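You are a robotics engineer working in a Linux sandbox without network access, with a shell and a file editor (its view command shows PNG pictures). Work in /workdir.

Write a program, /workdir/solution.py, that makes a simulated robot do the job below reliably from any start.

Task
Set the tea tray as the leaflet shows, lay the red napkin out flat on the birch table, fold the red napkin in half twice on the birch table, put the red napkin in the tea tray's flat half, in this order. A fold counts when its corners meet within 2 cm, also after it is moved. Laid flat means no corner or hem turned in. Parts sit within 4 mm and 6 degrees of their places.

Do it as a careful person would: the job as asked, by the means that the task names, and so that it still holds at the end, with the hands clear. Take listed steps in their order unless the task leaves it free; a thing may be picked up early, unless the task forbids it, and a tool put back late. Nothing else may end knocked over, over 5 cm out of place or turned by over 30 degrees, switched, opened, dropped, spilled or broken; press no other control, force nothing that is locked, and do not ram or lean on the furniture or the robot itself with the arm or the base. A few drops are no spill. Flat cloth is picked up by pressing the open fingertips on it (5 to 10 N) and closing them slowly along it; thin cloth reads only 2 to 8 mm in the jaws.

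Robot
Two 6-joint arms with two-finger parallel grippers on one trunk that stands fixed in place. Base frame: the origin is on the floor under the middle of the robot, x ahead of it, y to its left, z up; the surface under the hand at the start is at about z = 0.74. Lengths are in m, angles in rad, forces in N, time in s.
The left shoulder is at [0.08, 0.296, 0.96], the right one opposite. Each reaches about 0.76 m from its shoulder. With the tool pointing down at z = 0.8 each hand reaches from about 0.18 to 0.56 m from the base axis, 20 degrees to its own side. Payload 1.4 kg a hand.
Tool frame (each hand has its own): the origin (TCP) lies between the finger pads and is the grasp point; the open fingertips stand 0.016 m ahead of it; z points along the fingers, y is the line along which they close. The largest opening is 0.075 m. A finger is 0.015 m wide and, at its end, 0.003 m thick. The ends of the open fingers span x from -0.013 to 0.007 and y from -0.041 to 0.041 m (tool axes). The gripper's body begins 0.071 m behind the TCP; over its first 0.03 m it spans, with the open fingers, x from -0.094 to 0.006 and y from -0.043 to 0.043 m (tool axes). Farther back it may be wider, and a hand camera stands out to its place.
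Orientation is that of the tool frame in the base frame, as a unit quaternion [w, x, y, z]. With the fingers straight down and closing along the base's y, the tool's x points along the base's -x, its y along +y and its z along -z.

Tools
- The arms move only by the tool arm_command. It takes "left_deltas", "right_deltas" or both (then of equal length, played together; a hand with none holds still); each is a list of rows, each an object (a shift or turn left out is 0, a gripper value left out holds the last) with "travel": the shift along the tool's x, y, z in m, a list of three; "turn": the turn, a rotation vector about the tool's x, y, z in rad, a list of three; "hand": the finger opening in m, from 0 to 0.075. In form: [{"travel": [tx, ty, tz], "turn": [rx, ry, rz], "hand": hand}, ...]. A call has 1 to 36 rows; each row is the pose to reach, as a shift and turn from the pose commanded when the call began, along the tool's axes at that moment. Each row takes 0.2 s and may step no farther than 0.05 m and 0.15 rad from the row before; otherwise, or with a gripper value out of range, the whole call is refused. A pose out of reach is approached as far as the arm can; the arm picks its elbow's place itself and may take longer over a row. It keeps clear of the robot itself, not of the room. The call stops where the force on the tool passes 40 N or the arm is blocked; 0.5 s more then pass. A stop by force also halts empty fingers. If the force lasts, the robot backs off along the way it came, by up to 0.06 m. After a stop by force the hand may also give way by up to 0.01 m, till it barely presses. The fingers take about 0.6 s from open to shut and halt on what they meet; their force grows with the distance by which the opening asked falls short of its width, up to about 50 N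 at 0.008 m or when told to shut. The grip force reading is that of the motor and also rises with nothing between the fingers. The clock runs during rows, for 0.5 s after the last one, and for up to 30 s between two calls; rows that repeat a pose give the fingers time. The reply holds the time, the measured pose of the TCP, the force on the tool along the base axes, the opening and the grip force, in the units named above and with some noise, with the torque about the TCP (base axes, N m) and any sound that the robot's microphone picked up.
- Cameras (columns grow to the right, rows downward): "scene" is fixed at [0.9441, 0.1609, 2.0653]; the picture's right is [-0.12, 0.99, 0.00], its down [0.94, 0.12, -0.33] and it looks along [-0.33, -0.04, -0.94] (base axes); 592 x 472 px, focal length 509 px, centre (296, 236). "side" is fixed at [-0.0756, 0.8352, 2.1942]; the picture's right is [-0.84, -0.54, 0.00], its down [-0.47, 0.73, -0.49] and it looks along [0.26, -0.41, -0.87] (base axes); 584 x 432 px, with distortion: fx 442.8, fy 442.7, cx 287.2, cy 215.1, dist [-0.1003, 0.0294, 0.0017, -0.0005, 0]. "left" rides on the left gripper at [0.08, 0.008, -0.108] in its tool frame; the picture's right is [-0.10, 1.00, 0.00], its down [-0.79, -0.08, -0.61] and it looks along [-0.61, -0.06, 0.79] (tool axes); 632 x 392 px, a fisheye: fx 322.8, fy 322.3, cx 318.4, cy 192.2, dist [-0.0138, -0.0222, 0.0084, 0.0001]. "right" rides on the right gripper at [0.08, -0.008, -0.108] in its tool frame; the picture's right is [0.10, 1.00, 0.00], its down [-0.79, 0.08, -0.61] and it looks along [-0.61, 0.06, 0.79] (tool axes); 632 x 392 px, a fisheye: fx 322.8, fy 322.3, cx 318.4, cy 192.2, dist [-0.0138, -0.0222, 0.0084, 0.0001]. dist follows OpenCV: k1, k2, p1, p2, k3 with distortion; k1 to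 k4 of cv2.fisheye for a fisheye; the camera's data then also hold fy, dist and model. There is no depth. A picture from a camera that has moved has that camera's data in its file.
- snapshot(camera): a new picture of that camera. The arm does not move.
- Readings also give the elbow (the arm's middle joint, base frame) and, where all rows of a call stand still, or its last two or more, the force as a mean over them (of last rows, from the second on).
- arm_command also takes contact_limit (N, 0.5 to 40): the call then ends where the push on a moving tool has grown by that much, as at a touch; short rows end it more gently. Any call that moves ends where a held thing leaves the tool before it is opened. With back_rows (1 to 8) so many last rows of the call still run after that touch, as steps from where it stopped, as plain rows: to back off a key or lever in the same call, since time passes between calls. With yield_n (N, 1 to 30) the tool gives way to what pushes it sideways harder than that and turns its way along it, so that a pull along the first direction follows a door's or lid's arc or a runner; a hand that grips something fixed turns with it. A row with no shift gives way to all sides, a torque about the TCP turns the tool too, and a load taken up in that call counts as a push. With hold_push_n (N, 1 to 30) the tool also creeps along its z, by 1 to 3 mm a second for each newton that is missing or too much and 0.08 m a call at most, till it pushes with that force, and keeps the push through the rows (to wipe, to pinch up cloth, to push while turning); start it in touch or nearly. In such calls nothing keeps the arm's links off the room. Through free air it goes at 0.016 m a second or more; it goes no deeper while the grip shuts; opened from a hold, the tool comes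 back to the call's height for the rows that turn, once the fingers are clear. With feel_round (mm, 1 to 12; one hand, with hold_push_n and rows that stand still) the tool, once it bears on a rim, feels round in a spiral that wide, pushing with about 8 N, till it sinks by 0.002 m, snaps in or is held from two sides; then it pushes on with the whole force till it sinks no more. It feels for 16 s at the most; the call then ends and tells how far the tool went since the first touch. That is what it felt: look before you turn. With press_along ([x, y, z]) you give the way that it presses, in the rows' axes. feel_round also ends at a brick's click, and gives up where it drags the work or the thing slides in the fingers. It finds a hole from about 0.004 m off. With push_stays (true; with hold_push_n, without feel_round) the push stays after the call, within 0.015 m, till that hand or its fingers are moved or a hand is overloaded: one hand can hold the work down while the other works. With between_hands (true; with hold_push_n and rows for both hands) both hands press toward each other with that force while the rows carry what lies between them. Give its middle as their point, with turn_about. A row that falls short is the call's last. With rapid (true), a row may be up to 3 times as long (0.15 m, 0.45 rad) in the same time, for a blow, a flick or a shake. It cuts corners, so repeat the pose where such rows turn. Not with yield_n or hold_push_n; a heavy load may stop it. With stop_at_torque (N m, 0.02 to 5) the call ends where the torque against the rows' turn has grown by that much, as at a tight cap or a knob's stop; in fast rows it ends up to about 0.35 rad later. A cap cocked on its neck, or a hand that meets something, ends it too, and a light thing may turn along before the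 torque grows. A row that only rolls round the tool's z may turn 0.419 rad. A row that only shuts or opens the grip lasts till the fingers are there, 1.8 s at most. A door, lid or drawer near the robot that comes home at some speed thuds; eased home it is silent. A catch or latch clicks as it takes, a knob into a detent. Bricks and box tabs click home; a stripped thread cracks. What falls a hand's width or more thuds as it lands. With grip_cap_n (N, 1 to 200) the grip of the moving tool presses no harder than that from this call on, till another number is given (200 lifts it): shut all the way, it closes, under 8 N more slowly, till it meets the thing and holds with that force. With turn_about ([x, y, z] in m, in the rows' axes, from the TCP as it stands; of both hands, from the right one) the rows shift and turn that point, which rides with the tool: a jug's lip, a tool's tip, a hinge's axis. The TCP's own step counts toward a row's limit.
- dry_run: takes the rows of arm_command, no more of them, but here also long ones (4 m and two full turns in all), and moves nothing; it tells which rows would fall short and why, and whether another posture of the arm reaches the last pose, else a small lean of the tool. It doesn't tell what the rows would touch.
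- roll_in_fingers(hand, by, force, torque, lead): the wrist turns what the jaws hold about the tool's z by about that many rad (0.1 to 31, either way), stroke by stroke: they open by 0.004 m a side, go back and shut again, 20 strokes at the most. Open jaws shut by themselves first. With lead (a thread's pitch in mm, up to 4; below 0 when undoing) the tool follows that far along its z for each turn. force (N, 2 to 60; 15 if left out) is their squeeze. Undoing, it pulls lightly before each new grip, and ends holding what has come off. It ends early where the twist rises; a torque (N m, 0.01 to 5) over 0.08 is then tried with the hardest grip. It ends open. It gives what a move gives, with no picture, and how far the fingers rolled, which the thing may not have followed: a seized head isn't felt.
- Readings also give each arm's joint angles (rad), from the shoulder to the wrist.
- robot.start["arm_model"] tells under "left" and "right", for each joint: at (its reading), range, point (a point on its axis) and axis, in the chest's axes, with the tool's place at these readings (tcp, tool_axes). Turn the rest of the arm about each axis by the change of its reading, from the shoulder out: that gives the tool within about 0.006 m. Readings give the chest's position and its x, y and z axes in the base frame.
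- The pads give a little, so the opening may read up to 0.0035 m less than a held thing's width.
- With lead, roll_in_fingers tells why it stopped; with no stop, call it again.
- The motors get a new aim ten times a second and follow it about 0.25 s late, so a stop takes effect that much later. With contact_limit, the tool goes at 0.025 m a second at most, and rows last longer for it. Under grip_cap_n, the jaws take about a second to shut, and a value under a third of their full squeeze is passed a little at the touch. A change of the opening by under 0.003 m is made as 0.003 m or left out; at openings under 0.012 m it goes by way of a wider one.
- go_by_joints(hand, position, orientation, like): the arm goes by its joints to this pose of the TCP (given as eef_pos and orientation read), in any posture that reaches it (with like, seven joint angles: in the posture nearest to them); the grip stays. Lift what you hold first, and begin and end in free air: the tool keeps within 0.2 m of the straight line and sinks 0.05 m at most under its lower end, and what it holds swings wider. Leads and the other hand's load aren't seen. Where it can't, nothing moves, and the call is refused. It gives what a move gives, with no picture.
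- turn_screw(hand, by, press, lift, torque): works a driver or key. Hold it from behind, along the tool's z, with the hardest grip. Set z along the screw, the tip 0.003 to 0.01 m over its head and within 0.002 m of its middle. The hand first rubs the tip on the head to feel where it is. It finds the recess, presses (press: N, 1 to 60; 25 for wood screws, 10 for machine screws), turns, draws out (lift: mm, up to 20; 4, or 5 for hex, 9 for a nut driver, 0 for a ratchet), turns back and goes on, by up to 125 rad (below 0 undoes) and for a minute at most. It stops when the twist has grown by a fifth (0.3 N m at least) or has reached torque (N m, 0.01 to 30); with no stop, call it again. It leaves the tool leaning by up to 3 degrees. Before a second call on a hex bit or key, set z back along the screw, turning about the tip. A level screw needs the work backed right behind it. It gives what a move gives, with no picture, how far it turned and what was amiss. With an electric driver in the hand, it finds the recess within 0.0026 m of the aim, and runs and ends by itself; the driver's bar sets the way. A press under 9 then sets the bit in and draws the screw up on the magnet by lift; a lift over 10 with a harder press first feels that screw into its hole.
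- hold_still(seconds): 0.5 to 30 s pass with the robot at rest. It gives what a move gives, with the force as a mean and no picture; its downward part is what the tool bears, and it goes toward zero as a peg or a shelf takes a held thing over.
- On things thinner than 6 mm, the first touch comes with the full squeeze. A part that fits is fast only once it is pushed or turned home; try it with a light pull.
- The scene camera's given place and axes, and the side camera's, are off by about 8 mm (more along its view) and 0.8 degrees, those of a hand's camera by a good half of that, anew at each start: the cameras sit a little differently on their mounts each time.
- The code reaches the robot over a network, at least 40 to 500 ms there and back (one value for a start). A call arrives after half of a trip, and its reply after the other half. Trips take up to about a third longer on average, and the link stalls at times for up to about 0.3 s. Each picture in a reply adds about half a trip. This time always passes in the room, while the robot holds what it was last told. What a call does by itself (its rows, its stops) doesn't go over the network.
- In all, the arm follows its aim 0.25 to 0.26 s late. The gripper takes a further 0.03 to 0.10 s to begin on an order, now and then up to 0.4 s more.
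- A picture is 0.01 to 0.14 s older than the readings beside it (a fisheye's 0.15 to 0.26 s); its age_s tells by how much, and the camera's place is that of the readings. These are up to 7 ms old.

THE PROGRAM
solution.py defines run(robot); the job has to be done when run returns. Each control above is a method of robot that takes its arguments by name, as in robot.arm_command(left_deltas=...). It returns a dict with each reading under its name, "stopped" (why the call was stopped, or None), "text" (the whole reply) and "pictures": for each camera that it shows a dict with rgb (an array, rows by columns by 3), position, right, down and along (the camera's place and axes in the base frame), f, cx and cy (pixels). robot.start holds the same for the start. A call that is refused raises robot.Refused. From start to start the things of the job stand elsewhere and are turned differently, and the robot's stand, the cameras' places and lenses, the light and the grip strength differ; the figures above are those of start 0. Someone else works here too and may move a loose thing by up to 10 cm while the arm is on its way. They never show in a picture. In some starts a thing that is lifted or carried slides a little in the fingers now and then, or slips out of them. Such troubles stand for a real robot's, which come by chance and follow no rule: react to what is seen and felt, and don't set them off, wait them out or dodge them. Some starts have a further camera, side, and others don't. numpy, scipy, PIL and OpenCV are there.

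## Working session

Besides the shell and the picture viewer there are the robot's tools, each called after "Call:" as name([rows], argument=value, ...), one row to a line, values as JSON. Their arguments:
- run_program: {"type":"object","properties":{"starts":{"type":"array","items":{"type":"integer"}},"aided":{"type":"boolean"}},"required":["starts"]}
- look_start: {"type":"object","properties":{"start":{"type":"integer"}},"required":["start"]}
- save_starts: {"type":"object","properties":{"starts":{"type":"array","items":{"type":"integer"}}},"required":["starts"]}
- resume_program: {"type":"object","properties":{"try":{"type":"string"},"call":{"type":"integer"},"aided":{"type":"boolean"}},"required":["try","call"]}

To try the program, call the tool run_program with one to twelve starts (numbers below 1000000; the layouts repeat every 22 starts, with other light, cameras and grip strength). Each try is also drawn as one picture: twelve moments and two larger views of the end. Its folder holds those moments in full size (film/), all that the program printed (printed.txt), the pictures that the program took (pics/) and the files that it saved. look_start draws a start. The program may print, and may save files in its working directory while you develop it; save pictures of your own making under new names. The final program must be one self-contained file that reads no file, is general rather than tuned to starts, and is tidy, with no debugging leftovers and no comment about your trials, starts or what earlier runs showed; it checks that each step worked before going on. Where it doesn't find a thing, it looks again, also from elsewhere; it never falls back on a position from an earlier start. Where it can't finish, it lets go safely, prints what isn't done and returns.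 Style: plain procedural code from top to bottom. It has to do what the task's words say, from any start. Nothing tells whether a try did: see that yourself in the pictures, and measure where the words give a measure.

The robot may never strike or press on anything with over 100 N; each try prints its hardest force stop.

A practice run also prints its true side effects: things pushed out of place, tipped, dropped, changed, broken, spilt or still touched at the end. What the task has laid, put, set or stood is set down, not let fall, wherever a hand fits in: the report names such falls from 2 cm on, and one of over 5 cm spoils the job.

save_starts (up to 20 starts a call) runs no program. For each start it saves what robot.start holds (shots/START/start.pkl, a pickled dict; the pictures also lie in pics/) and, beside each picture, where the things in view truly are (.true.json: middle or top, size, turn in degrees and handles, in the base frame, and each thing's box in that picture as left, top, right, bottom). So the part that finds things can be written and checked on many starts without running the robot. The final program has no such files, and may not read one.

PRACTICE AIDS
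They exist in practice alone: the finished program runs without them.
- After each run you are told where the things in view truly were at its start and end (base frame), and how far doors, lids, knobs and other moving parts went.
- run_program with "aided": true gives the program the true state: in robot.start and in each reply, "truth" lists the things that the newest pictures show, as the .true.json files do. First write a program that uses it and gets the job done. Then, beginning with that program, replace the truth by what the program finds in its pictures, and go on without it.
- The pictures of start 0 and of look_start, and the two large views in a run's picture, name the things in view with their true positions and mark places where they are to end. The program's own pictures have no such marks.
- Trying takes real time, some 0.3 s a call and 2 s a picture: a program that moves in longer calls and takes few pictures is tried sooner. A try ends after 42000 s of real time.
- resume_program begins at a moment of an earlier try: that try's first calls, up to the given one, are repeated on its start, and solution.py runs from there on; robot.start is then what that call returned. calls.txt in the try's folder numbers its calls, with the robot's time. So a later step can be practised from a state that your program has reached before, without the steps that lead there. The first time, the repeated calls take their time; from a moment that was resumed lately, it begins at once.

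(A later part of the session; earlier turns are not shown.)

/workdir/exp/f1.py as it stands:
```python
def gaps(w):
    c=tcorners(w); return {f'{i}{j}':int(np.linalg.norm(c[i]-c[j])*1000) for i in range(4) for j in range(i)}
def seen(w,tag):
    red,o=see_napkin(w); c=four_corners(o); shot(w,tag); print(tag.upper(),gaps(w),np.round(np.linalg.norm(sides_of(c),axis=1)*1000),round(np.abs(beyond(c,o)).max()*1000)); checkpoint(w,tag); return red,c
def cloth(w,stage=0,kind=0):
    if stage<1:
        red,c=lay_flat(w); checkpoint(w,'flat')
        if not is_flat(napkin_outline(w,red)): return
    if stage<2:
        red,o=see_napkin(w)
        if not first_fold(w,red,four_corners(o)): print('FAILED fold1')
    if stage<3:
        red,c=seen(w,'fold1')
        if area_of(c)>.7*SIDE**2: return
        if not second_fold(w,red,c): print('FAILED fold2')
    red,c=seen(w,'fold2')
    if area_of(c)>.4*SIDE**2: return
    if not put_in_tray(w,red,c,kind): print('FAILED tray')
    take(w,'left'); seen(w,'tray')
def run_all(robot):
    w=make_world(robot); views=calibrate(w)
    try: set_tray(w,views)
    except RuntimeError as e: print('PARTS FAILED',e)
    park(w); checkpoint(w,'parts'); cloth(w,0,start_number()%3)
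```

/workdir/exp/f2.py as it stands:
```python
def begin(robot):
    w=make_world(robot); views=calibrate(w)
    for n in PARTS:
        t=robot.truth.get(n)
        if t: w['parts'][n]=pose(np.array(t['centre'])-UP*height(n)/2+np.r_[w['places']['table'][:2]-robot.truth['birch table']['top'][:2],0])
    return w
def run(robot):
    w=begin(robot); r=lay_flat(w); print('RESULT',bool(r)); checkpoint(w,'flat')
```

View /workdir/v/a.png

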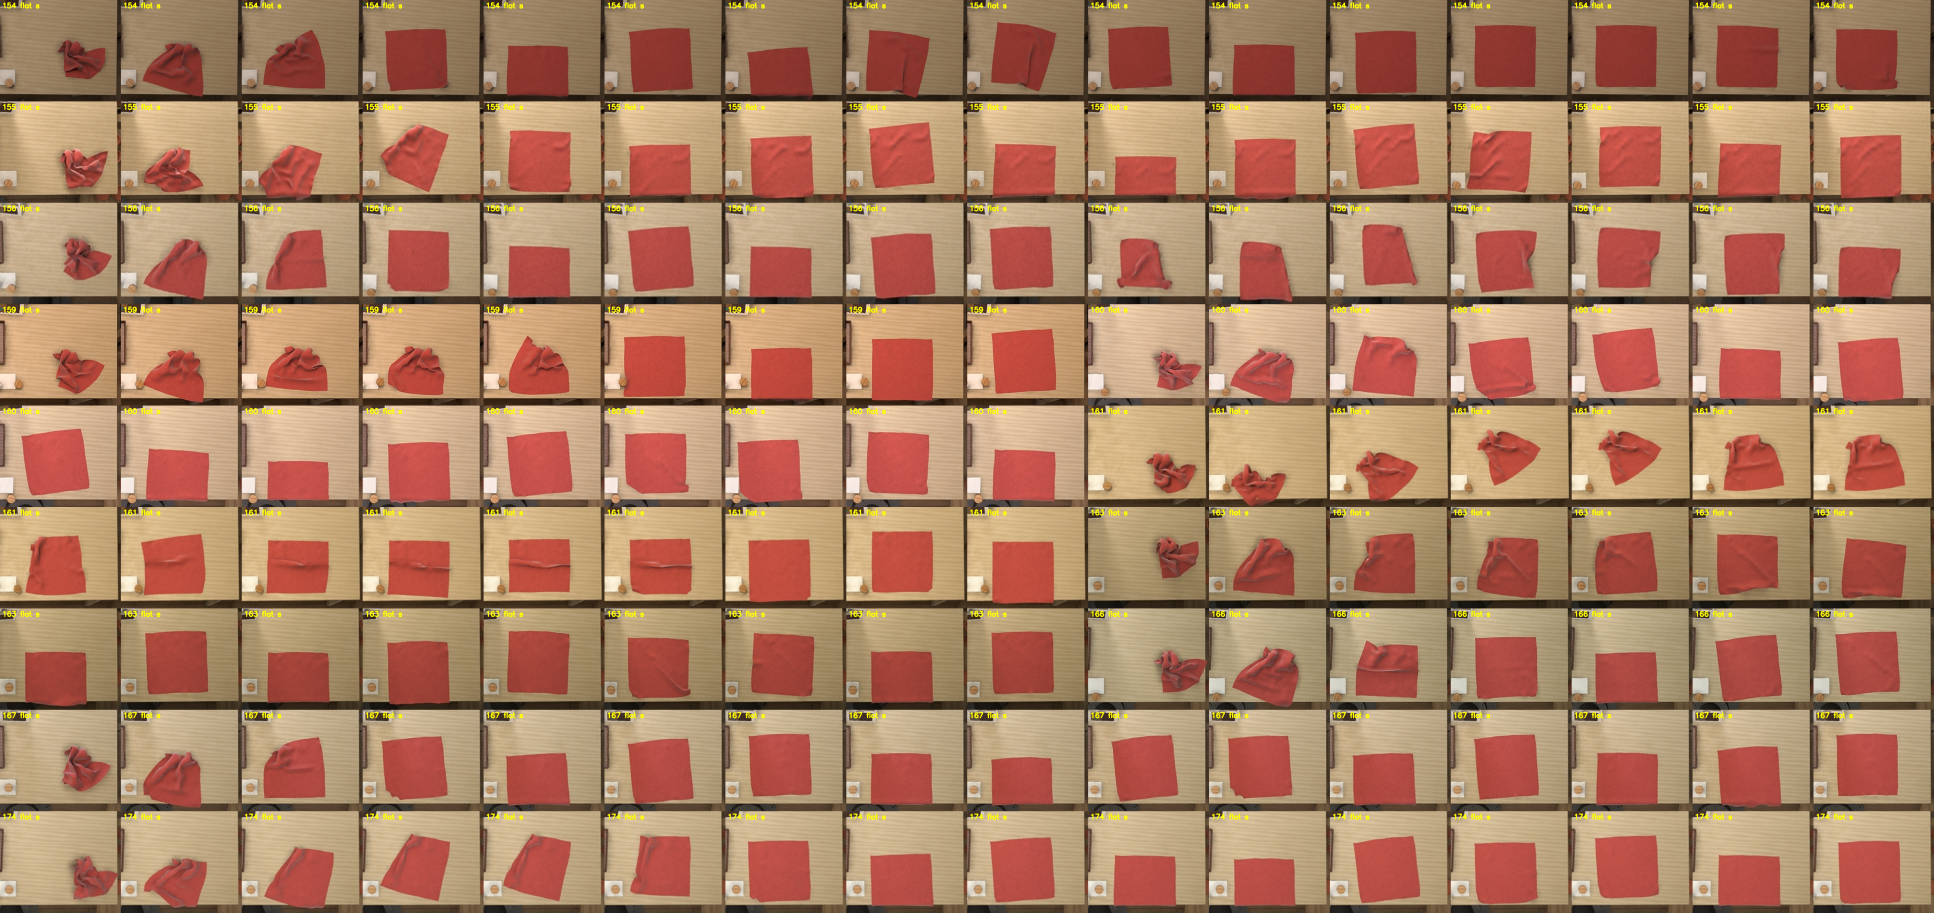

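```bash
cd /workdir && wc -l src/*.py src_dev.py exp/f1.py exp/f2.py && cat src/g_lay.py
```

```text
   281 src/a_base.py
   272 src/b_vision.py
   246 src/c_room.py
   587 src/d_parts.py
   115 src/e_cloth.py
   333 src/f_hands.py
   206 src/g_lay.py
   123 src/h_fold.py
    51 src_dev.py
    24 exp/f1.py
     8 exp/f2.py
  2246 total


# ---------------------------------------------------------------- laying the napkin flat

CORNER = 0.0226                            # a corner is pinched this far in, along its diagonal
HELD = 0.028                               # the fingertips then hold the cloth this far from both hems
MIDDLE = -0.285                            # the napkin is worked on this far from the table's middle line
LAYING = [(0.1, 0, 0.05), (0.4, 0.1, 0.17), (0.7, 0.2, 0.26), (1, 0.3, 0.29), (1, 0.225, 0.21), (1, 0.15, 0.135),
          (1, 0.075, 0.065), (1, 0, 0.008)]


def table_spot(w, ahead, aside):
    """A spot given by its distance from the table's near edge and from its middle line."""
    return apply(on_table(w["places"]["table"]), (ahead - TABLE[0], aside, 0))[:2]


def table_coords(w, spots):
    """The distances of spots from the table's near edge and from its middle line."""
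    return turned(np.asarray(spots) - w["places"]["table"][:2], -w["places"]["table"][2]) + (TABLE[0], 0)


def rim_of(middle, angle, halves):
    """Points round a rectangle."""
    points = grid((1, 0.25), (1, 0.25))
    return middle + turned(points[np.abs(points).max(1) == 1] * halves, angle)


def free_room(w, spots):
    """How far some spots keep from the tray, the drying board and the leaflet; and from the table's edges."""
    tray, board, table = (turned(spots - w["places"][name][:2], -w["places"][name][2]) for name in ("tray", "board", "table"))
    things = [np.max(np.abs(tray) - TRAY, -1), np.max(np.abs(board) - BOARD, -1), np.max((0, -0.18) - table, -1)]
    return np.min(things), np.min(np.array(TABLE) - np.abs(table))


def crease_spots(middle, across, reach):
    """The hands' spots on a line: the left hand's to the left, as seen along the direction `across`."""
    return {hand: middle + side * reach * toward(across + np.pi / 2) for hand, side in zip(HANDS, (1, -1))}


def crease_mark(w, middle, across, reach):
    """How well the hands can take the two ends of a crease."""
    askew = {hand: 30 * wrapped(TURNS, np.pi) ** 2 + SLIDING for hand in HANDS}
    which, _, marks = stances(w, crease_spots(middle, across, reach), {hand: across for hand in HANDS}, askew)
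    return np.max(marks - np.add.outer(*(askew[hand][which[hand]] for hand in HANDS)) / 2)


def flat_places(w):
    """Where the napkin can lie flat and be folded: (worth, its middle, its direction)."""
    places = []
    for ahead, aside, angle in grid((0.02, 0.01), (0.04, 0.02), (10 * DEG, 10 * DEG)) + (0.195, -0.29, 0):
        middle = table_spot(w, ahead, aside)
        things, edges = free_room(w, rim_of(middle, angle, (SIDE / 2, SIDE / 2)))
        if min(things, edges) > 0.012:
            worth = crease_mark(w, middle, angle, SIDE / 2 - 0.018) - 8 * max(0, 0.03 - things) - 8 * max(0, 0.03 - edges)
            places.append((worth - abs(angle) + 0.5 * aside, middle, angle))
    return sorted(places, key=lambda place: -place[0])[:8]


def plan_lay(w, spots, inward, places):
    """The best way to lay the napkin by two corners of a hem, whichever hand takes which: a mark and the routes."""
    plans = []
    for hands in (HANDS, HANDS[::-1]):
        taken = dict(zip(hands, spots))
        across = bearing(taken["left"] - taken["right"]) - np.pi / 2
        choices = [(worth - 0.3 * (hands != HANDS), crease_spots(middle - (SIDE / 2 - HELD) * toward(angle), angle, SIDE / 2 - HELD),
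                    {"left": angle - np.pi / 4, "right": angle + np.pi / 4}, wrapped(angle - across), toward(angle), 0, LAYING)
                   for worth, middle, angle in places]
        plans.append(plan_carry(w, taken, dict(zip(hands, inward)), choices, (2, 1, 3)))
    return max(plans, key=lambda plan: plan[0])


def lay_by_hem(w, red, routes):
    """Hang the napkin up by two corners and draw it down onto the table. False if they couldn't be taken."""
    if not take_cloth(w, red, routes, {hand: 7 for hand in routes}):
        return False
    along = unit(routes["left"][-1][:3, 3] - routes["right"][-1][:3, 3])
    slack = {hand: route[:1] + [shifted(step, -0.02 * side * along * (index > 0)) for index, step in enumerate(route[1:])]
             for (hand, route), side in zip(sorted(routes.items()), (1, -1))}
    carry(w, slack, 0.15, 0.014)
    settle(w)
    for hand, side in zip(HANDS, (1, -1)):
        closing, ways = unit(aim(w, hand)[:2, 1]), np.array([side * along[:2], turned(along[:2], np.pi / 2)])
        open_on_table(w, hand, (PINCH / 2 * np.abs(ways @ closing) + 0.008) @ ways)
    withdraw(w, HANDS)
    return True


def full_square(outline):
    """The corners that the napkin would have if all of its outline that isn't turned in stayed where it is."""
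    def corners_of(x):
        return x[:2] + np.array([(0, 0), (1, 0), (1, 1), (0, 1)]) @ toward(x[2:]) * SIDE

    def misfit(x):
        gaps = beyond(corners_of(x), outline) / 0.003
        return np.r_[np.where(gaps > 0, gaps / 2, np.tanh(gaps / 2)), (x[3] - x[2] - np.pi / 2) / DEG / 2]

    corners = four_corners(outline)
    starts = [np.r_[corner, angle, angle + np.pi / 2] for corner, side in zip(corners, bearing(sides_of(corners)))
              for angle in (side, side - 8 * DEG)]
    return corners_of(min((least_squares(misfit, start, max_nfev=30) for start in starts), key=lambda found: found.cost).x)


def is_flat(outline):
    """Whether an outline is that of the whole napkin: four full, straight hems that end in sharp corners."""
    corners = four_corners(outline)
    return (cdist(corners, outline).min(1).max() < 0.008 and np.abs(beyond(corners, outline)).max() < 0.01
            and np.linalg.norm(sides_of(corners), axis=1).min() > SIDE - 0.012)


def near_side(w, outline):
    """The left and the right end of the side that is nearest to the robot."""
    points = full_square(outline) if area_of(outline) > 0.75 * SIDE ** 2 else outline
    ahead, aside = table_coords(w, points).T
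    return np.array([points[np.argmax(side * aside - 1.2 * ahead)] for side in (1, -1)])


def spread(w, red, outline):
    """Draw a heap out by the near corner on its roomier side."""
    marks, inward = corner_marks(outline)
    ahead, aside = table_coords(w, outline).T
    side = np.sign(MIDDLE - aside.mean())
    corner = max(likely_corners(outline), key=lambda index: marks[index] + 8 * (side * aside[index] - ahead[index]))
    path = [outline[corner] + 0.028 * toward(inward[corner]), table_spot(w, 0.075, MIDDLE - 0.025 + 0.17 * side)]
    slide(w, red, [{hand: path} for hand in HANDS])


def push_over_edge(w, red, outline, depth, back):
    """With a hand near each side, `depth` behind the near hem, stretch the napkin and slide that hem over the table's
    edge, where what is turned under falls open. With `back`, draw it up again."""
    ends, options = near_side(w, outline), []
    along = unit(ends[0] - ends[1])
    behind, aside = cross(outline - ends.mean(0), along), (outline - ends.mean(0)) @ along
    for depth in depth - np.array([0, 0.02, 0.04]):
        sides = aside[np.abs(behind - min(depth, 0.7 * behind.max())) < 0.004]
        sides = np.array([sides.max() - 0.04, sides.min() + 0.04])
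        stretch = np.clip(0.12 - (sides[0] - sides[1]) / 2, 0.005, 0.03)
        options.append({hand: [ends.mean(0) + side * along + depth * turned(along, -np.pi / 2)]
                        + [table_spot(w, ahead, MIDDLE + side + sign * stretch) for ahead in [0.03] + back * [depth + 0.04]]
                        for hand, side, sign in zip(HANDS, sides, (1, -1))})
    return slide(w, red, options)


def draw_up(w, red, outline, dip):
    """Take the napkin near its far side, let it down over the table's edge by `dip` more, and draw it up onto the table."""
    ahead, aside = table_coords(w, outline).T
    far = ahead[np.abs(aside - aside.mean()) < 0.045]
    far, corners = far[far > ahead.mean()].min(), four_corners(outline)
    askew = wrapped(bearing(sides_of(corners)[np.argmax((corners + sides_of(corners) / 2)[:, 0])]), np.pi / 2)
    askew *= area_of(outline) > 0.7 * SIDE ** 2
    paths = [[table_spot(w, far - inset, aside.mean()), table_spot(w, max(0.04, far - inset - dip), aside.mean()),
              table_spot(w, min(SIDE + 0.03, far + 0.1) - inset, MIDDLE)] for inset in (0.055, 0.08, 0.105)]
    slide(w, red, [{"right": path} for path in paths], [np.pi / 2 + askew, np.pi / 2, np.pi / 2])


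def stroke_out(w, red, outline, corner):
    """Stroke the napkin out toward a place that it doesn't reach: that draws out pleats and what is turned over."""
    nearest = outline[np.linalg.norm(outline - corner, axis=1).argmin()]
    way = unit(corner - nearest + 0.02 * unit(corner - outline.mean(0)))
    ends = [nearest + far * way for far in np.arange(0, min(0.07, 1.3 * np.linalg.norm(corner - nearest)), 0.005)]
    end = [end for end in ends if min(free_room(w, end[None])) > 0.02][-1:]
    if end:
        slide(w, red, [{hand: [nearest - inset * way] + end} for inset in (0.014, 0.03) for hand in HANDS])


def lay_by_best_hem(w, red, outline, places, inset):
    """Lay the napkin by one of the hems that its outline suggests. False if none could be taken."""
    inward, best = corner_marks(outline)[1], (-np.inf, None)
    for mark, *ends in likely_hems(outline)[:4]:
        worth, routes = plan_lay(w, outline[ends] + inset * toward(inward[ends]), inward[ends], places)
        print("  hem", round(mark, 2), np.round(table_coords(w, outline[ends]), 2).tolist(), round(worth, 2), routes and describe(routes))  #DBG
        if routes:
            best = max(best, (max(worth - places[0][0], -1) + 4 * mark, routes), key=lambda plan: plan[0])
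    return bool(best[1]) and lay_by_hem(w, red, best[1])


def lay_flat(w):
    """Lay the napkin out till it is flat. Returns its map and its corners."""
    done = []
    for _ in range(16):
        red, outline = see_napkin(w)
        area, square = area_of(outline) / SIDE ** 2, full_square(outline)
        square = square[np.argsort(square[:, 0])]
        lacks = cdist(square, outline).min(1)
        since = done[len(done) - done[::-1].index("lay"):] if "lay" in done else done
        shot(w, "flat", w["fixed"][:1]); checkpoint(w, "flat%d" % _); corners = four_corners(outline)  #DBG
        print("FLAT", done[-1:], round(area, 3), np.round(np.linalg.norm(sides_of(corners), axis=1) * 1000), np.round(cdist(corners, outline).min(1) * 1000), round(np.abs(beyond(corners, outline)).max() * 1000), "lacks", np.round(lacks * 1000))  #DBG
        if done[-1:] == ["push"] or done[-1:] != ["spread"] and table_coords(w, outline)[:, 0].min() < 0.004:
            draw_up(w, red, outline, (done[-1:] == ["push"]) * (0.07 + 0.05 * (since.count("push") > 1)))
            done.append("draw")
        elif is_flat(outline):
            return red, four_corners(outline)
        elif area < 0.42 and "spread" not in since[-2:]:
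            spread(w, red, outline)
            done.append("spread")
        elif area > 0.75 and lacks[2:].max() < 0.016 and since.count("push") < 2:
            if lacks.max() > 0.045 and "stroke" not in since[-2:]:
                stroke_out(w, red, outline, square[lacks.argmax()])
                done.append("stroke")
            else:
                push_over_edge(w, red, outline, 0.085, False)
                done.append("push")
        elif done[-1:] in (["comb"], ["draw"]):
            done.append("lay" if lay_by_best_hem(w, red, outline, flat_places(w), CORNER + 0.005 * ("miss" in since)) else "miss")
        else:
            push_over_edge(w, red, outline, 0.12, True)
            done.append("comb")
```

```bash
cd /workdir && cat src/f_hands.py
```

```text
# ---------------------------------------------------------------- planning moves with cloth

PINCH = 0.055                              # the opening from which a pleat is taken up
STROKE = 0.004                             # the opening with which cloth is stroked


def fingertips(spot, azimuth, lean, level=0.0):
    """The tool's pose when its fingertips are `level` over a spot of the table."""
    axes = tool(azimuth, lean)
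    return pose((spot[0], spot[1], TABLE_Z + level) - axes @ (np.clip(0.04 * lean, -0.006, 0.007), 0, TIP), axes)


TURNS, LEANS = (values.ravel() * DEG for values in np.meshgrid(np.arange(0, 360, 15), np.r_[-30:41:10, 48]))
SLIDING = 2 * np.maximum(np.abs(LEANS) - 12 * DEG, 0) ** 2       # the fault of fingers that slide as they press
BODY_POINTS = np.vstack([HAND_POINTS[HAND_POINTS[:, 2] < -0.02], box_corners((-0.08, -0.005), (-0.035, 0.035), (-0.2,))])
# Balls (x, y, z, radius) that hold a hand and its camera.
HAND_BALLS = np.vstack([(-0.003, 0, 0.002, 0.016), (-0.012, 0, -0.025, 0.025), (-0.028, 0, -0.052, 0.033),
                        np.c_[box_corners((-0.022, -0.066), (-0.018, 0.018), (-0.095,)), [0.032] * 4],
                        (-0.044, 0, -0.13, 0.045), (0.025, 0, -0.12, 0.015), (0.05, 0, -0.12, 0.015), (0.088, 0, -0.118, 0.025)])


def arm_balls(w, hand, frames):
    """Balls that hold an arm from its elbow on, for each of many tool poses: their middles and radii."""
    arm = w["arms"][hand]
    swing, lift, elbow, bend = solve_joints(arm, frames).T[:4, :, None]
    out, pitch = np.c_[toward(arm["signs"][0] * swing[:, 0]), 0 * swing], bend + lift + elbow - np.pi / 2
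    wrist = at_each(frames, arm["wrist"][None])[:, 0]
    knuckle = wrist - arm["link"] * (np.cos(pitch) * out - np.sin(pitch) * UP)
    elbow = (arm["base"] + arm["shoulder"][0] * out + arm["shoulder"][2] * UP
             + arm["upper"] * (np.sin(lift) * out + np.cos(lift) * UP))
    links = np.concatenate([np.linspace(elbow, knuckle, 6, axis=1), np.linspace(wrist, knuckle, 2, False, axis=1)], 1)
    return np.concatenate([links, at_each(frames, HAND_BALLS[:, :3])], 1), np.r_[[0.048] * 8, HAND_BALLS[:, 3]]


def apart_marks(w, frames):
    """Marks for how far the arms keep apart, with each of the left one's tool poses and each of the right one's."""
    (left, radii), (right, _) = (arm_balls(w, hand, np.array(frames[hand])) for hand in HANDS)
    gaps = cdist(left.reshape(-1, 3), right.reshape(-1, 3)).reshape(len(left), len(radii), len(right), len(radii))
    return ((gaps - radii).min(3) - radii[:, None]).min(1) / 0.025 - 0.7


def pose_marks(w, hand, frames):
    """Marks for tool poses: 1 where the arm is well within its range and clear of things, below 0 where it isn't."""
    points = at_each(frames, BODY_POINTS)
    x, y, z = np.moveaxis(apply(inverse(on_table(w["places"]["table"])), points), -1, 0)
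    leaflet, bench = np.max([-x, -0.18 - y, z - 0.28], 0).min(-1), np.maximum(y + TABLE[1] + 0.08, z - 0.2).min(-1)
    gaps = np.min([clearance(w, points), plate_clearance(points), leaflet, bench], 0)
    return np.minimum(np.minimum(joint_room(w, hand, frames) / 0.12, gaps / 0.012), 1)


TIP_POSES = np.array([fingertips((0, 0), turn + np.pi / 2, lean, -TABLE_Z) for turn, lean in zip(TURNS, LEANS)])


def tool_choices(w, hand, spot, closing=0.0, level=0.0, roll=(0, 0, 0), which=slice(None)):
    """Poses with the fingertips on a spot, for each lean and each turn from a closing direction; and their marks."""
    frames = pose(np.r_[spot, TABLE_Z + level], rot(roll) @ rot(closing * UP)) @ TIP_POSES[which]
    return frames, pose_marks(w, hand, frames) - 0.3 * LEANS[which] ** 2


def stances(w, spots, closings, faults, level=0.0, roll=(0, 0, 0)):
    """The likeliest of each hand's tool choices, given their faults: indices, poses, and a mark for each pair.

    A hand with no spot stays where it is.
    """
    indices, frames, marks = {}, {}, {}
    for hand in HANDS:
        indices[hand], frames[hand], marks[hand] = np.zeros(1, int), aim(w, hand)[None], np.ones(1)
        if hand in spots:
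            which = np.flatnonzero(faults[hand] < 1)
            poses, worth = tool_choices(w, hand, spots[hand], closings[hand], level, roll, which)
            best = np.argsort(faults[hand][which] - worth)[:max(1, min(40, np.sum(worth > 0)))]
            indices[hand], frames[hand], marks[hand] = which[best], poses[best], worth[best]
    return indices, frames, np.minimum(np.minimum.outer(marks["left"], marks["right"]), apart_marks(w, frames))


def reaching(w, hand, target):
    """A pose in the air, with the fingers pointed farther outward if the arm needs that."""
    tip = apply(target, UP * TIP)
    axis = unit(np.cross(tip - w["arms"][hand]["base"], UP))
    pitches = np.arange(0, 80, 5) * DEG
    poses = np.tile(pose(-tip) @ target, (len(pitches), 1, 1))
    poses[:, :3] = Rotation.from_rotvec(pitches[:, None] * axis).as_matrix() @ poses[:, :3]
    poses[:, :3, 3] += tip
    return poses[(pose_marks(w, hand, poses) - 0.5 * pitches).argmax()]


def routes_of(w, starts, ends, turn, trail, steps):
    """Poses that take the hands from `starts` to `ends`, turning round each other by `turn`.

    A step is the share of the way, a shift along `trail` and a rise.
    """
    first, last = (np.mean([frame[:3, 3] for frame in frames.values()], 0) for frames in (starts, ends))
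    return {hand: [starts[hand]] + [reaching(
        w, hand, pose(first + share * (last - first) + np.r_[ahead * trail, up], rot(share * turn * UP))
        @ between(pose(-first) @ starts[hand], inverse(pose(last, rot(turn * UP))) @ ends[hand], share))
        for share, ahead, up in steps] for hand in starts}


def route_mark(w, routes):
    """A mark for moving one or both hands through their lists of poses."""
    count = max(map(len, routes.values()))
    apart_mark = np.diag(apart_marks(w, {hand: routes.get(hand, [aim(w, hand)] * count) for hand in HANDS})).min()
    return min(apart_mark, *(pose_marks(w, hand, np.array(route)).min() for hand, route in routes.items()))


def plan_carry(w, spots, closings, choices, strictness, level=0.008):
    """The best way to take cloth at `spots` (one per hand) and bring it to one of `choices`.

    A choice is its worth, the hands' spots and closing directions at the end, the cloth's turn, the direction in
    which it trails, the angle by which the fingers then point that way, and the steps of the route.
    `strictness` weighs keeping to the closing directions, not twisting the cloth, and pinching with upright fingers.
    Returns a mark and the routes.
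    """
    askew = strictness[0] * wrapped(TURNS, np.pi) ** 2 + strictness[2] * SLIDING
    twisted = strictness[1] * wrapped(TURNS - TURNS[:, None]) ** 2 + 0.05 * (LEANS - LEANS[:, None]) ** 2
    taken, firsts, taking = stances(w, spots, closings, {hand: askew for hand in spots})
    pairs = np.argwhere(taking > 0)
    best = (-np.inf, None)
    for worth, ends, directions, turn, trail, tip_over, steps in sorted(choices, key=lambda choice: -choice[0]):
        if not len(pairs) or worth + taking.max() <= best[0]:
            break
        faults = {hand: (hand in spots) * (askew[:, None] + twisted)[taken[hand]] for hand in HANDS}
        laid, lasts, laying = stances(w, ends, directions, {hand: faults[hand].min(0) for hand in ends}, level,
                                      tip_over * np.cross(np.r_[trail, 0], UP))
        left, right = (faults[hand][:, laid[hand]][pairs[:, side]] for side, hand in enumerate(HANDS))
        worths = worth - (left[:, :, None] + right[:, None]) / 2
        hopes = worths + np.minimum(taking[taking > 0][:, None, None], np.where(laying > 0, laying, -np.inf))
        for _ in range(3):
            pair, *last = where = np.unravel_index(hopes.argmax(), hopes.shape)
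            if hopes[where] <= best[0]:
                break
            routes = routes_of(w, *({hand: frames[hand][picks[HANDS.index(hand)]] for hand in spots}
                                    for frames, picks in ((firsts, pairs[pair]), (lasts, last))), turn, trail, steps)
            mark = route_mark(w, routes)
            if mark > 0 and min(hopes[where], worths[where] + mark) > best[0]:
                best = (min(hopes[where], worths[where] + mark), routes)
            alike = [abs(wrapped(TURNS[taken[hand][pairs[:, side]]] - TURNS[taken[hand][pairs[pair, side]]])) < 0.8
                     for side, hand in enumerate(HANDS)]
            hopes[alike[0] & alike[1]] = -np.inf
    return best


def plan_slide(w, paths, closings=None):
    """The best routes for sliding fingertips through lists of spots on the table, and a mark for them.

    `closings` gives the direction in which the fingers are to close at each spot.
    """
    count, frames, marks = max(map(len, paths.values())), {}, {}
    faults = SLIDING / 2 + 0.1 * LEANS ** 2 + bool(closings) * wrapped(TURNS, np.pi) ** 2
    for hand in HANDS:
        frames[hand], marks[hand] = np.tile(aim(w, hand), (count, 1, 1, 1)), np.ones(1)
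        if hand in paths:
            poses, worths = zip(*(tool_choices(w, hand, *stop) for stop in zip(paths[hand], closings or [0] * count)))
            worth = np.min(worths, 0)
            worth = np.where(worth > -0.1, 0.1 * worth + np.minimum(worth, 0.5) - faults, -np.inf)
            best = np.argsort(-worth)[:60]
            frames[hand], marks[hand] = np.array(poses)[:, best], worth[best]
    gaps = np.min([apart_marks(w, {hand: frames[hand][stop] for hand in HANDS}) for stop in range(count)], 0)
    pairs = np.minimum(np.where(gaps > 0, gaps, -np.inf), np.minimum.outer(*marks.values())) + 0.01 * np.add.outer(*marks.values())
    picks = dict(zip(HANDS, np.unravel_index(pairs.argmax(), pairs.shape)))
    return pairs.max(), {hand: list(frames[hand][:, picks[hand]]) for hand in paths}


def go_high(w, targets, width, level=TRAVEL_Z):
    """Take hands to their poses by the high route: together, or one by one where they might meet. True if they are there."""
    for way in ((1, 0, 0), (0, 1, 0.5), (1, 1, 1), None):
        routes = {hand: high_route(w, hand, target, level) for hand, target in targets.items()}
        turns = [list(routes)]
        if len(routes) > 1:
            marks = np.minimum(apart_marks(w, {hand: [aim(w, hand)] + routes[hand] for hand in HANDS}), 2)
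            orders = [np.diag(marks), np.r_[marks[:, 0], marks[-1]], np.r_[marks[0], marks[:, -1]]]
            turns = [turns, [["left"], ["right"]], [["right"], ["left"]]][np.argmax([order.mean() for order in orders])]
        if all([move_hands(w, {hand: routes[hand] for hand in turn}, grips={hand: width for hand in turn}, rest=1)
                for turn in turns]):
            return True
        for hand in targets if way else ():
            outward = np.multiply(way, (1, np.sign(w["arms"][hand]["base"][1]), 1))
            move(w, hand, shifted(aim(w, hand), 0.04 * outward), speed=0.08)
    return False


# ---------------------------------------------------------------- handling cloth

def settle(w, hands=HANDS):
    come_to_rest(w)
    w["commanded"].update({hand: read_pose(w, hand) for hand in hands})


def press(w, hand, widths, force, slide=(0, 0)):
    """Press the fingertips on the table, and keep them so while they go through these openings and slide."""
    here = aim(w, hand)
    shares = np.r_[np.zeros(7), np.linspace(0, 1, len(widths))]
    return play(w, {hand: [shifted(here, np.r_[slide, 0] * share) for share in shares]},
                {hand: np.r_[[widths[0]] * 7, widths]}, hold_push_n=force, press_along=(-here[2, :3]).tolist(), grip_cap_n=200)


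def has_cloth(w, hand):
    return 0.0009 < opening(w, hand) < 0.02


def cloth_shift(w, hand, red, spot):
    """How far the cloth round a spot lies from where a map has it, as a hand sees it; also how well that fits."""
    xs, ys = map_axes(w)
    row, column = int((spot[0] - xs[0]) / CELL), int((spot[1] - ys[0]) / CELL)
    seen = np.pad(red_map(w, look(w, hand)), 100)[row + 60:row + 141, column + 60:column + 141]
    known = np.pad(red, 100)[row + 35:row + 166, column + 35:column + 166]
    fits = cv2.matchTemplate(known, seen, cv2.TM_CCORR) / max(1, np.abs(seen).sum())
    shifts = -grid((25 * CELL, CELL), (25 * CELL, CELL))
    best = np.argmax(fits.ravel() - np.linalg.norm(shifts, axis=1))
    return shifts[best], fits.ravel()[best]


def hover(w, targets, red, width):
    """Bring the fingertips over their poses on the cloth. Returns the poses as corrected by a look, or None if the
    cloth isn't as the map has it."""
    if not go_high(w, {hand: shifted(target, 0.06 * UP) for hand, target in targets.items()}, width):
        return None
    come_to_rest(w)
    seen = {hand: cloth_shift(w, hand, red, apply(target, UP * TIP)) for hand, target in targets.items()}
    print("  cloth shift", {hand: (np.round(shift * 1000), round(float(fits), 2)) for hand, (shift, fits) in seen.items()})  #DBG
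    if min(fits for _, fits in seen.values()) < 0.7:
        return None
    targets = {hand: shifted(target, np.r_[seen[hand][0], 0]) for hand, target in targets.items()}
    arrived = move_hands(w, {hand: [shifted(target, 0.025 * UP)] for hand, target in targets.items()}, speed=0.04)
    settle(w, targets)
    return targets if arrived else None


def pinch(w, hand, target, force, slide):
    """Take up a pleat of cloth, from just over it. True if there is some between the fingers."""
    if not move(w, hand, shifted(target, 0.006 * UP), speed=0.04):
        return False
    press(w, hand, np.linspace(PINCH, 0, 7), force, slide)
    if opening(w, hand) > 0.006:
        set_grip(w, hand, 0)
    print("  pinch", hand, opening(w, hand), np.round((hand_pose(w, hand) - target)[:3, 3] * 1000, 1))  #DBG
    return has_cloth(w, hand)


def withdraw(w, hands, width=0.02):
    """Open the fingers a little and draw them back from the cloth."""
    play(w, {hand: [aim(w, hand)] * 2 for hand in hands}, {hand: max(width, opening(w, hand)) for hand in hands})
    routes = {}
    for hand in hands:
        ways = unit(np.linspace(-aim(w, hand)[:3, 2], UP + (0.4, 0, 0), 6))
        frames = near_poses(aim(w, hand), 0.05 * ways)
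        routes[hand] = [frames[np.argmax(np.minimum(pose_marks(w, hand, frames), 0.5) - 0.02 * np.arange(6))]]
    move_hands(w, routes, speed=0.06)
    settle(w, hands)


def open_on_table(w, hand, outward=(0, 0)):
    """Let a pleat go by opening the fingers while they press on it, which spreads it out again."""
    press(w, hand, np.linspace(0, PINCH, 5), 4, outward)


def take_cloth(w, red, routes, forces, slide=(0, 0)):
    """Pinch the cloth where the routes begin. True if each hand holds it; else it is left lying."""
    targets = hover(w, {hand: route[0] for hand, route in routes.items()}, red, PINCH)
    if targets is None:
        return False
    order = sorted(targets, key=lambda hand: -targets[hand][2, 2])      # leaning fingers drag the cloth, so they go first
    for index, hand in enumerate(order):
        if not pinch(w, hand, targets[hand], forces[hand], slide):
            for other in order[:index + 1]:
                open_on_table(w, other)
            withdraw(w, order)
            return False
    settle(w, order)
    return True


def slide(w, red, options, closings=None):
    """Press fingertips on the cloth and slide it along the table. Of the `options`, each a list of spots per hand,
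    an early one that is well within reach is taken. With `closings` the fingers are open. True if it was done."""
    plans = [plan_slide(w, paths, closings) for paths in options]
    mark, routes = plans[np.argmax([plan[0] - 0.03 * rank for rank, plan in enumerate(plans)])]
    print("  slide", round(mark, 2), describe(routes), {h[0]: np.round(table_coords(w, [apply(p, UP * TIP)[:2] for p in r]), 2).tolist() for h, r in routes.items()})  #DBG
    width = OPEN if closings else STROKE
    targets = mark > -np.inf and hover(w, {hand: route[0] for hand, route in routes.items()}, red, width)
    if not targets or not move_hands(w, {hand: [shifted(targets[hand], 0.006 * UP)] for hand in routes}, 0.04):
        return False
    for hand, route in routes.items():
        lagging = route[:-1] + [shifted(route[-1], 0.01 * unit(route[-1][:3, 3] - route[-2][:3, 3]))]
        routes[hand] = [shifted(step, (aim(w, hand) - route[0])[:3, 3]) for step in lagging]
    length = sum(max(apart(*route[leg:leg + 2])[0] for route in routes.values()) for leg in range(len(lagging) - 1))
    paths = rows_along(routes, max(0.04, length / 5))
    done = play(w, {hand: routes[hand][:1] * 7 + path[:29] for hand, path in paths.items()}, hold_push_n=3)
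    withdraw(w, list(routes), width)
    return done


def span(w, where):
    return np.subtract(*(apply(where(w, hand), UP * TIP) for hand in HANDS))


def pull_taut(w, routes, lag):
    """Part the hands till the cloth holds them back by `lag`; returns the routes, kept that far apart."""
    settle(w)
    for _ in range(7):
        step = 0.007 * unit(span(w, aim))
        move_hands(w, {hand: [shifted(aim(w, hand), side * step)] for hand, side in zip(HANDS, (1, -1))}, 0.05, rest=3)
        if np.linalg.norm(span(w, aim)) - np.linalg.norm(span(w, hand_pose)) > lag or not holding(w, HANDS):
            break
    planned = np.subtract(*(apply(routes[hand][-1], UP * TIP) for hand in HANDS))
    step = (unit(planned) * np.linalg.norm(span(w, aim)) - planned) / 2
    print("  taut", _, np.round(np.linalg.norm([span(w, aim), span(w, hand_pose), planned], axis=1) * 1000))  #DBG
    return {hand: [shifted(frame, side * step) for frame in routes[hand]] for hand, side in zip(HANDS, (1, -1))}


def holding(w, hands):
    return all(has_cloth(w, hand) for hand in hands)


def carry(w, routes, speed, lag=0):
    """Follow routes with the cloth, pulling it taut at their highest step. True if it was held all the way.

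    If it slips from one hand, the other still lays it down.
    """
    top = 1 + max(range(len(routes["left" if "left" in routes else "right"])),
                  key=lambda index: round(min(apply(route[index], UP * TIP)[2] for route in routes.values()), 2) + index * 1e-4)
    done = move_hands(w, {hand: route[1:top] for hand, route in routes.items()}, speed, rest=2)
    routes = {hand: route[top:] for hand, route in routes.items()}
    if lag and holding(w, routes):
        routes = pull_taut(w, routes, lag)
    shot(w, "hang", list(routes))  #DBG
    for _ in range(3):
        if move_hands(w, routes, 0.8 * speed, rest=2):
            return done and holding(w, routes)
        done, routes = False, {hand: route[-1:] for hand, route in routes.items()}
    return False
```

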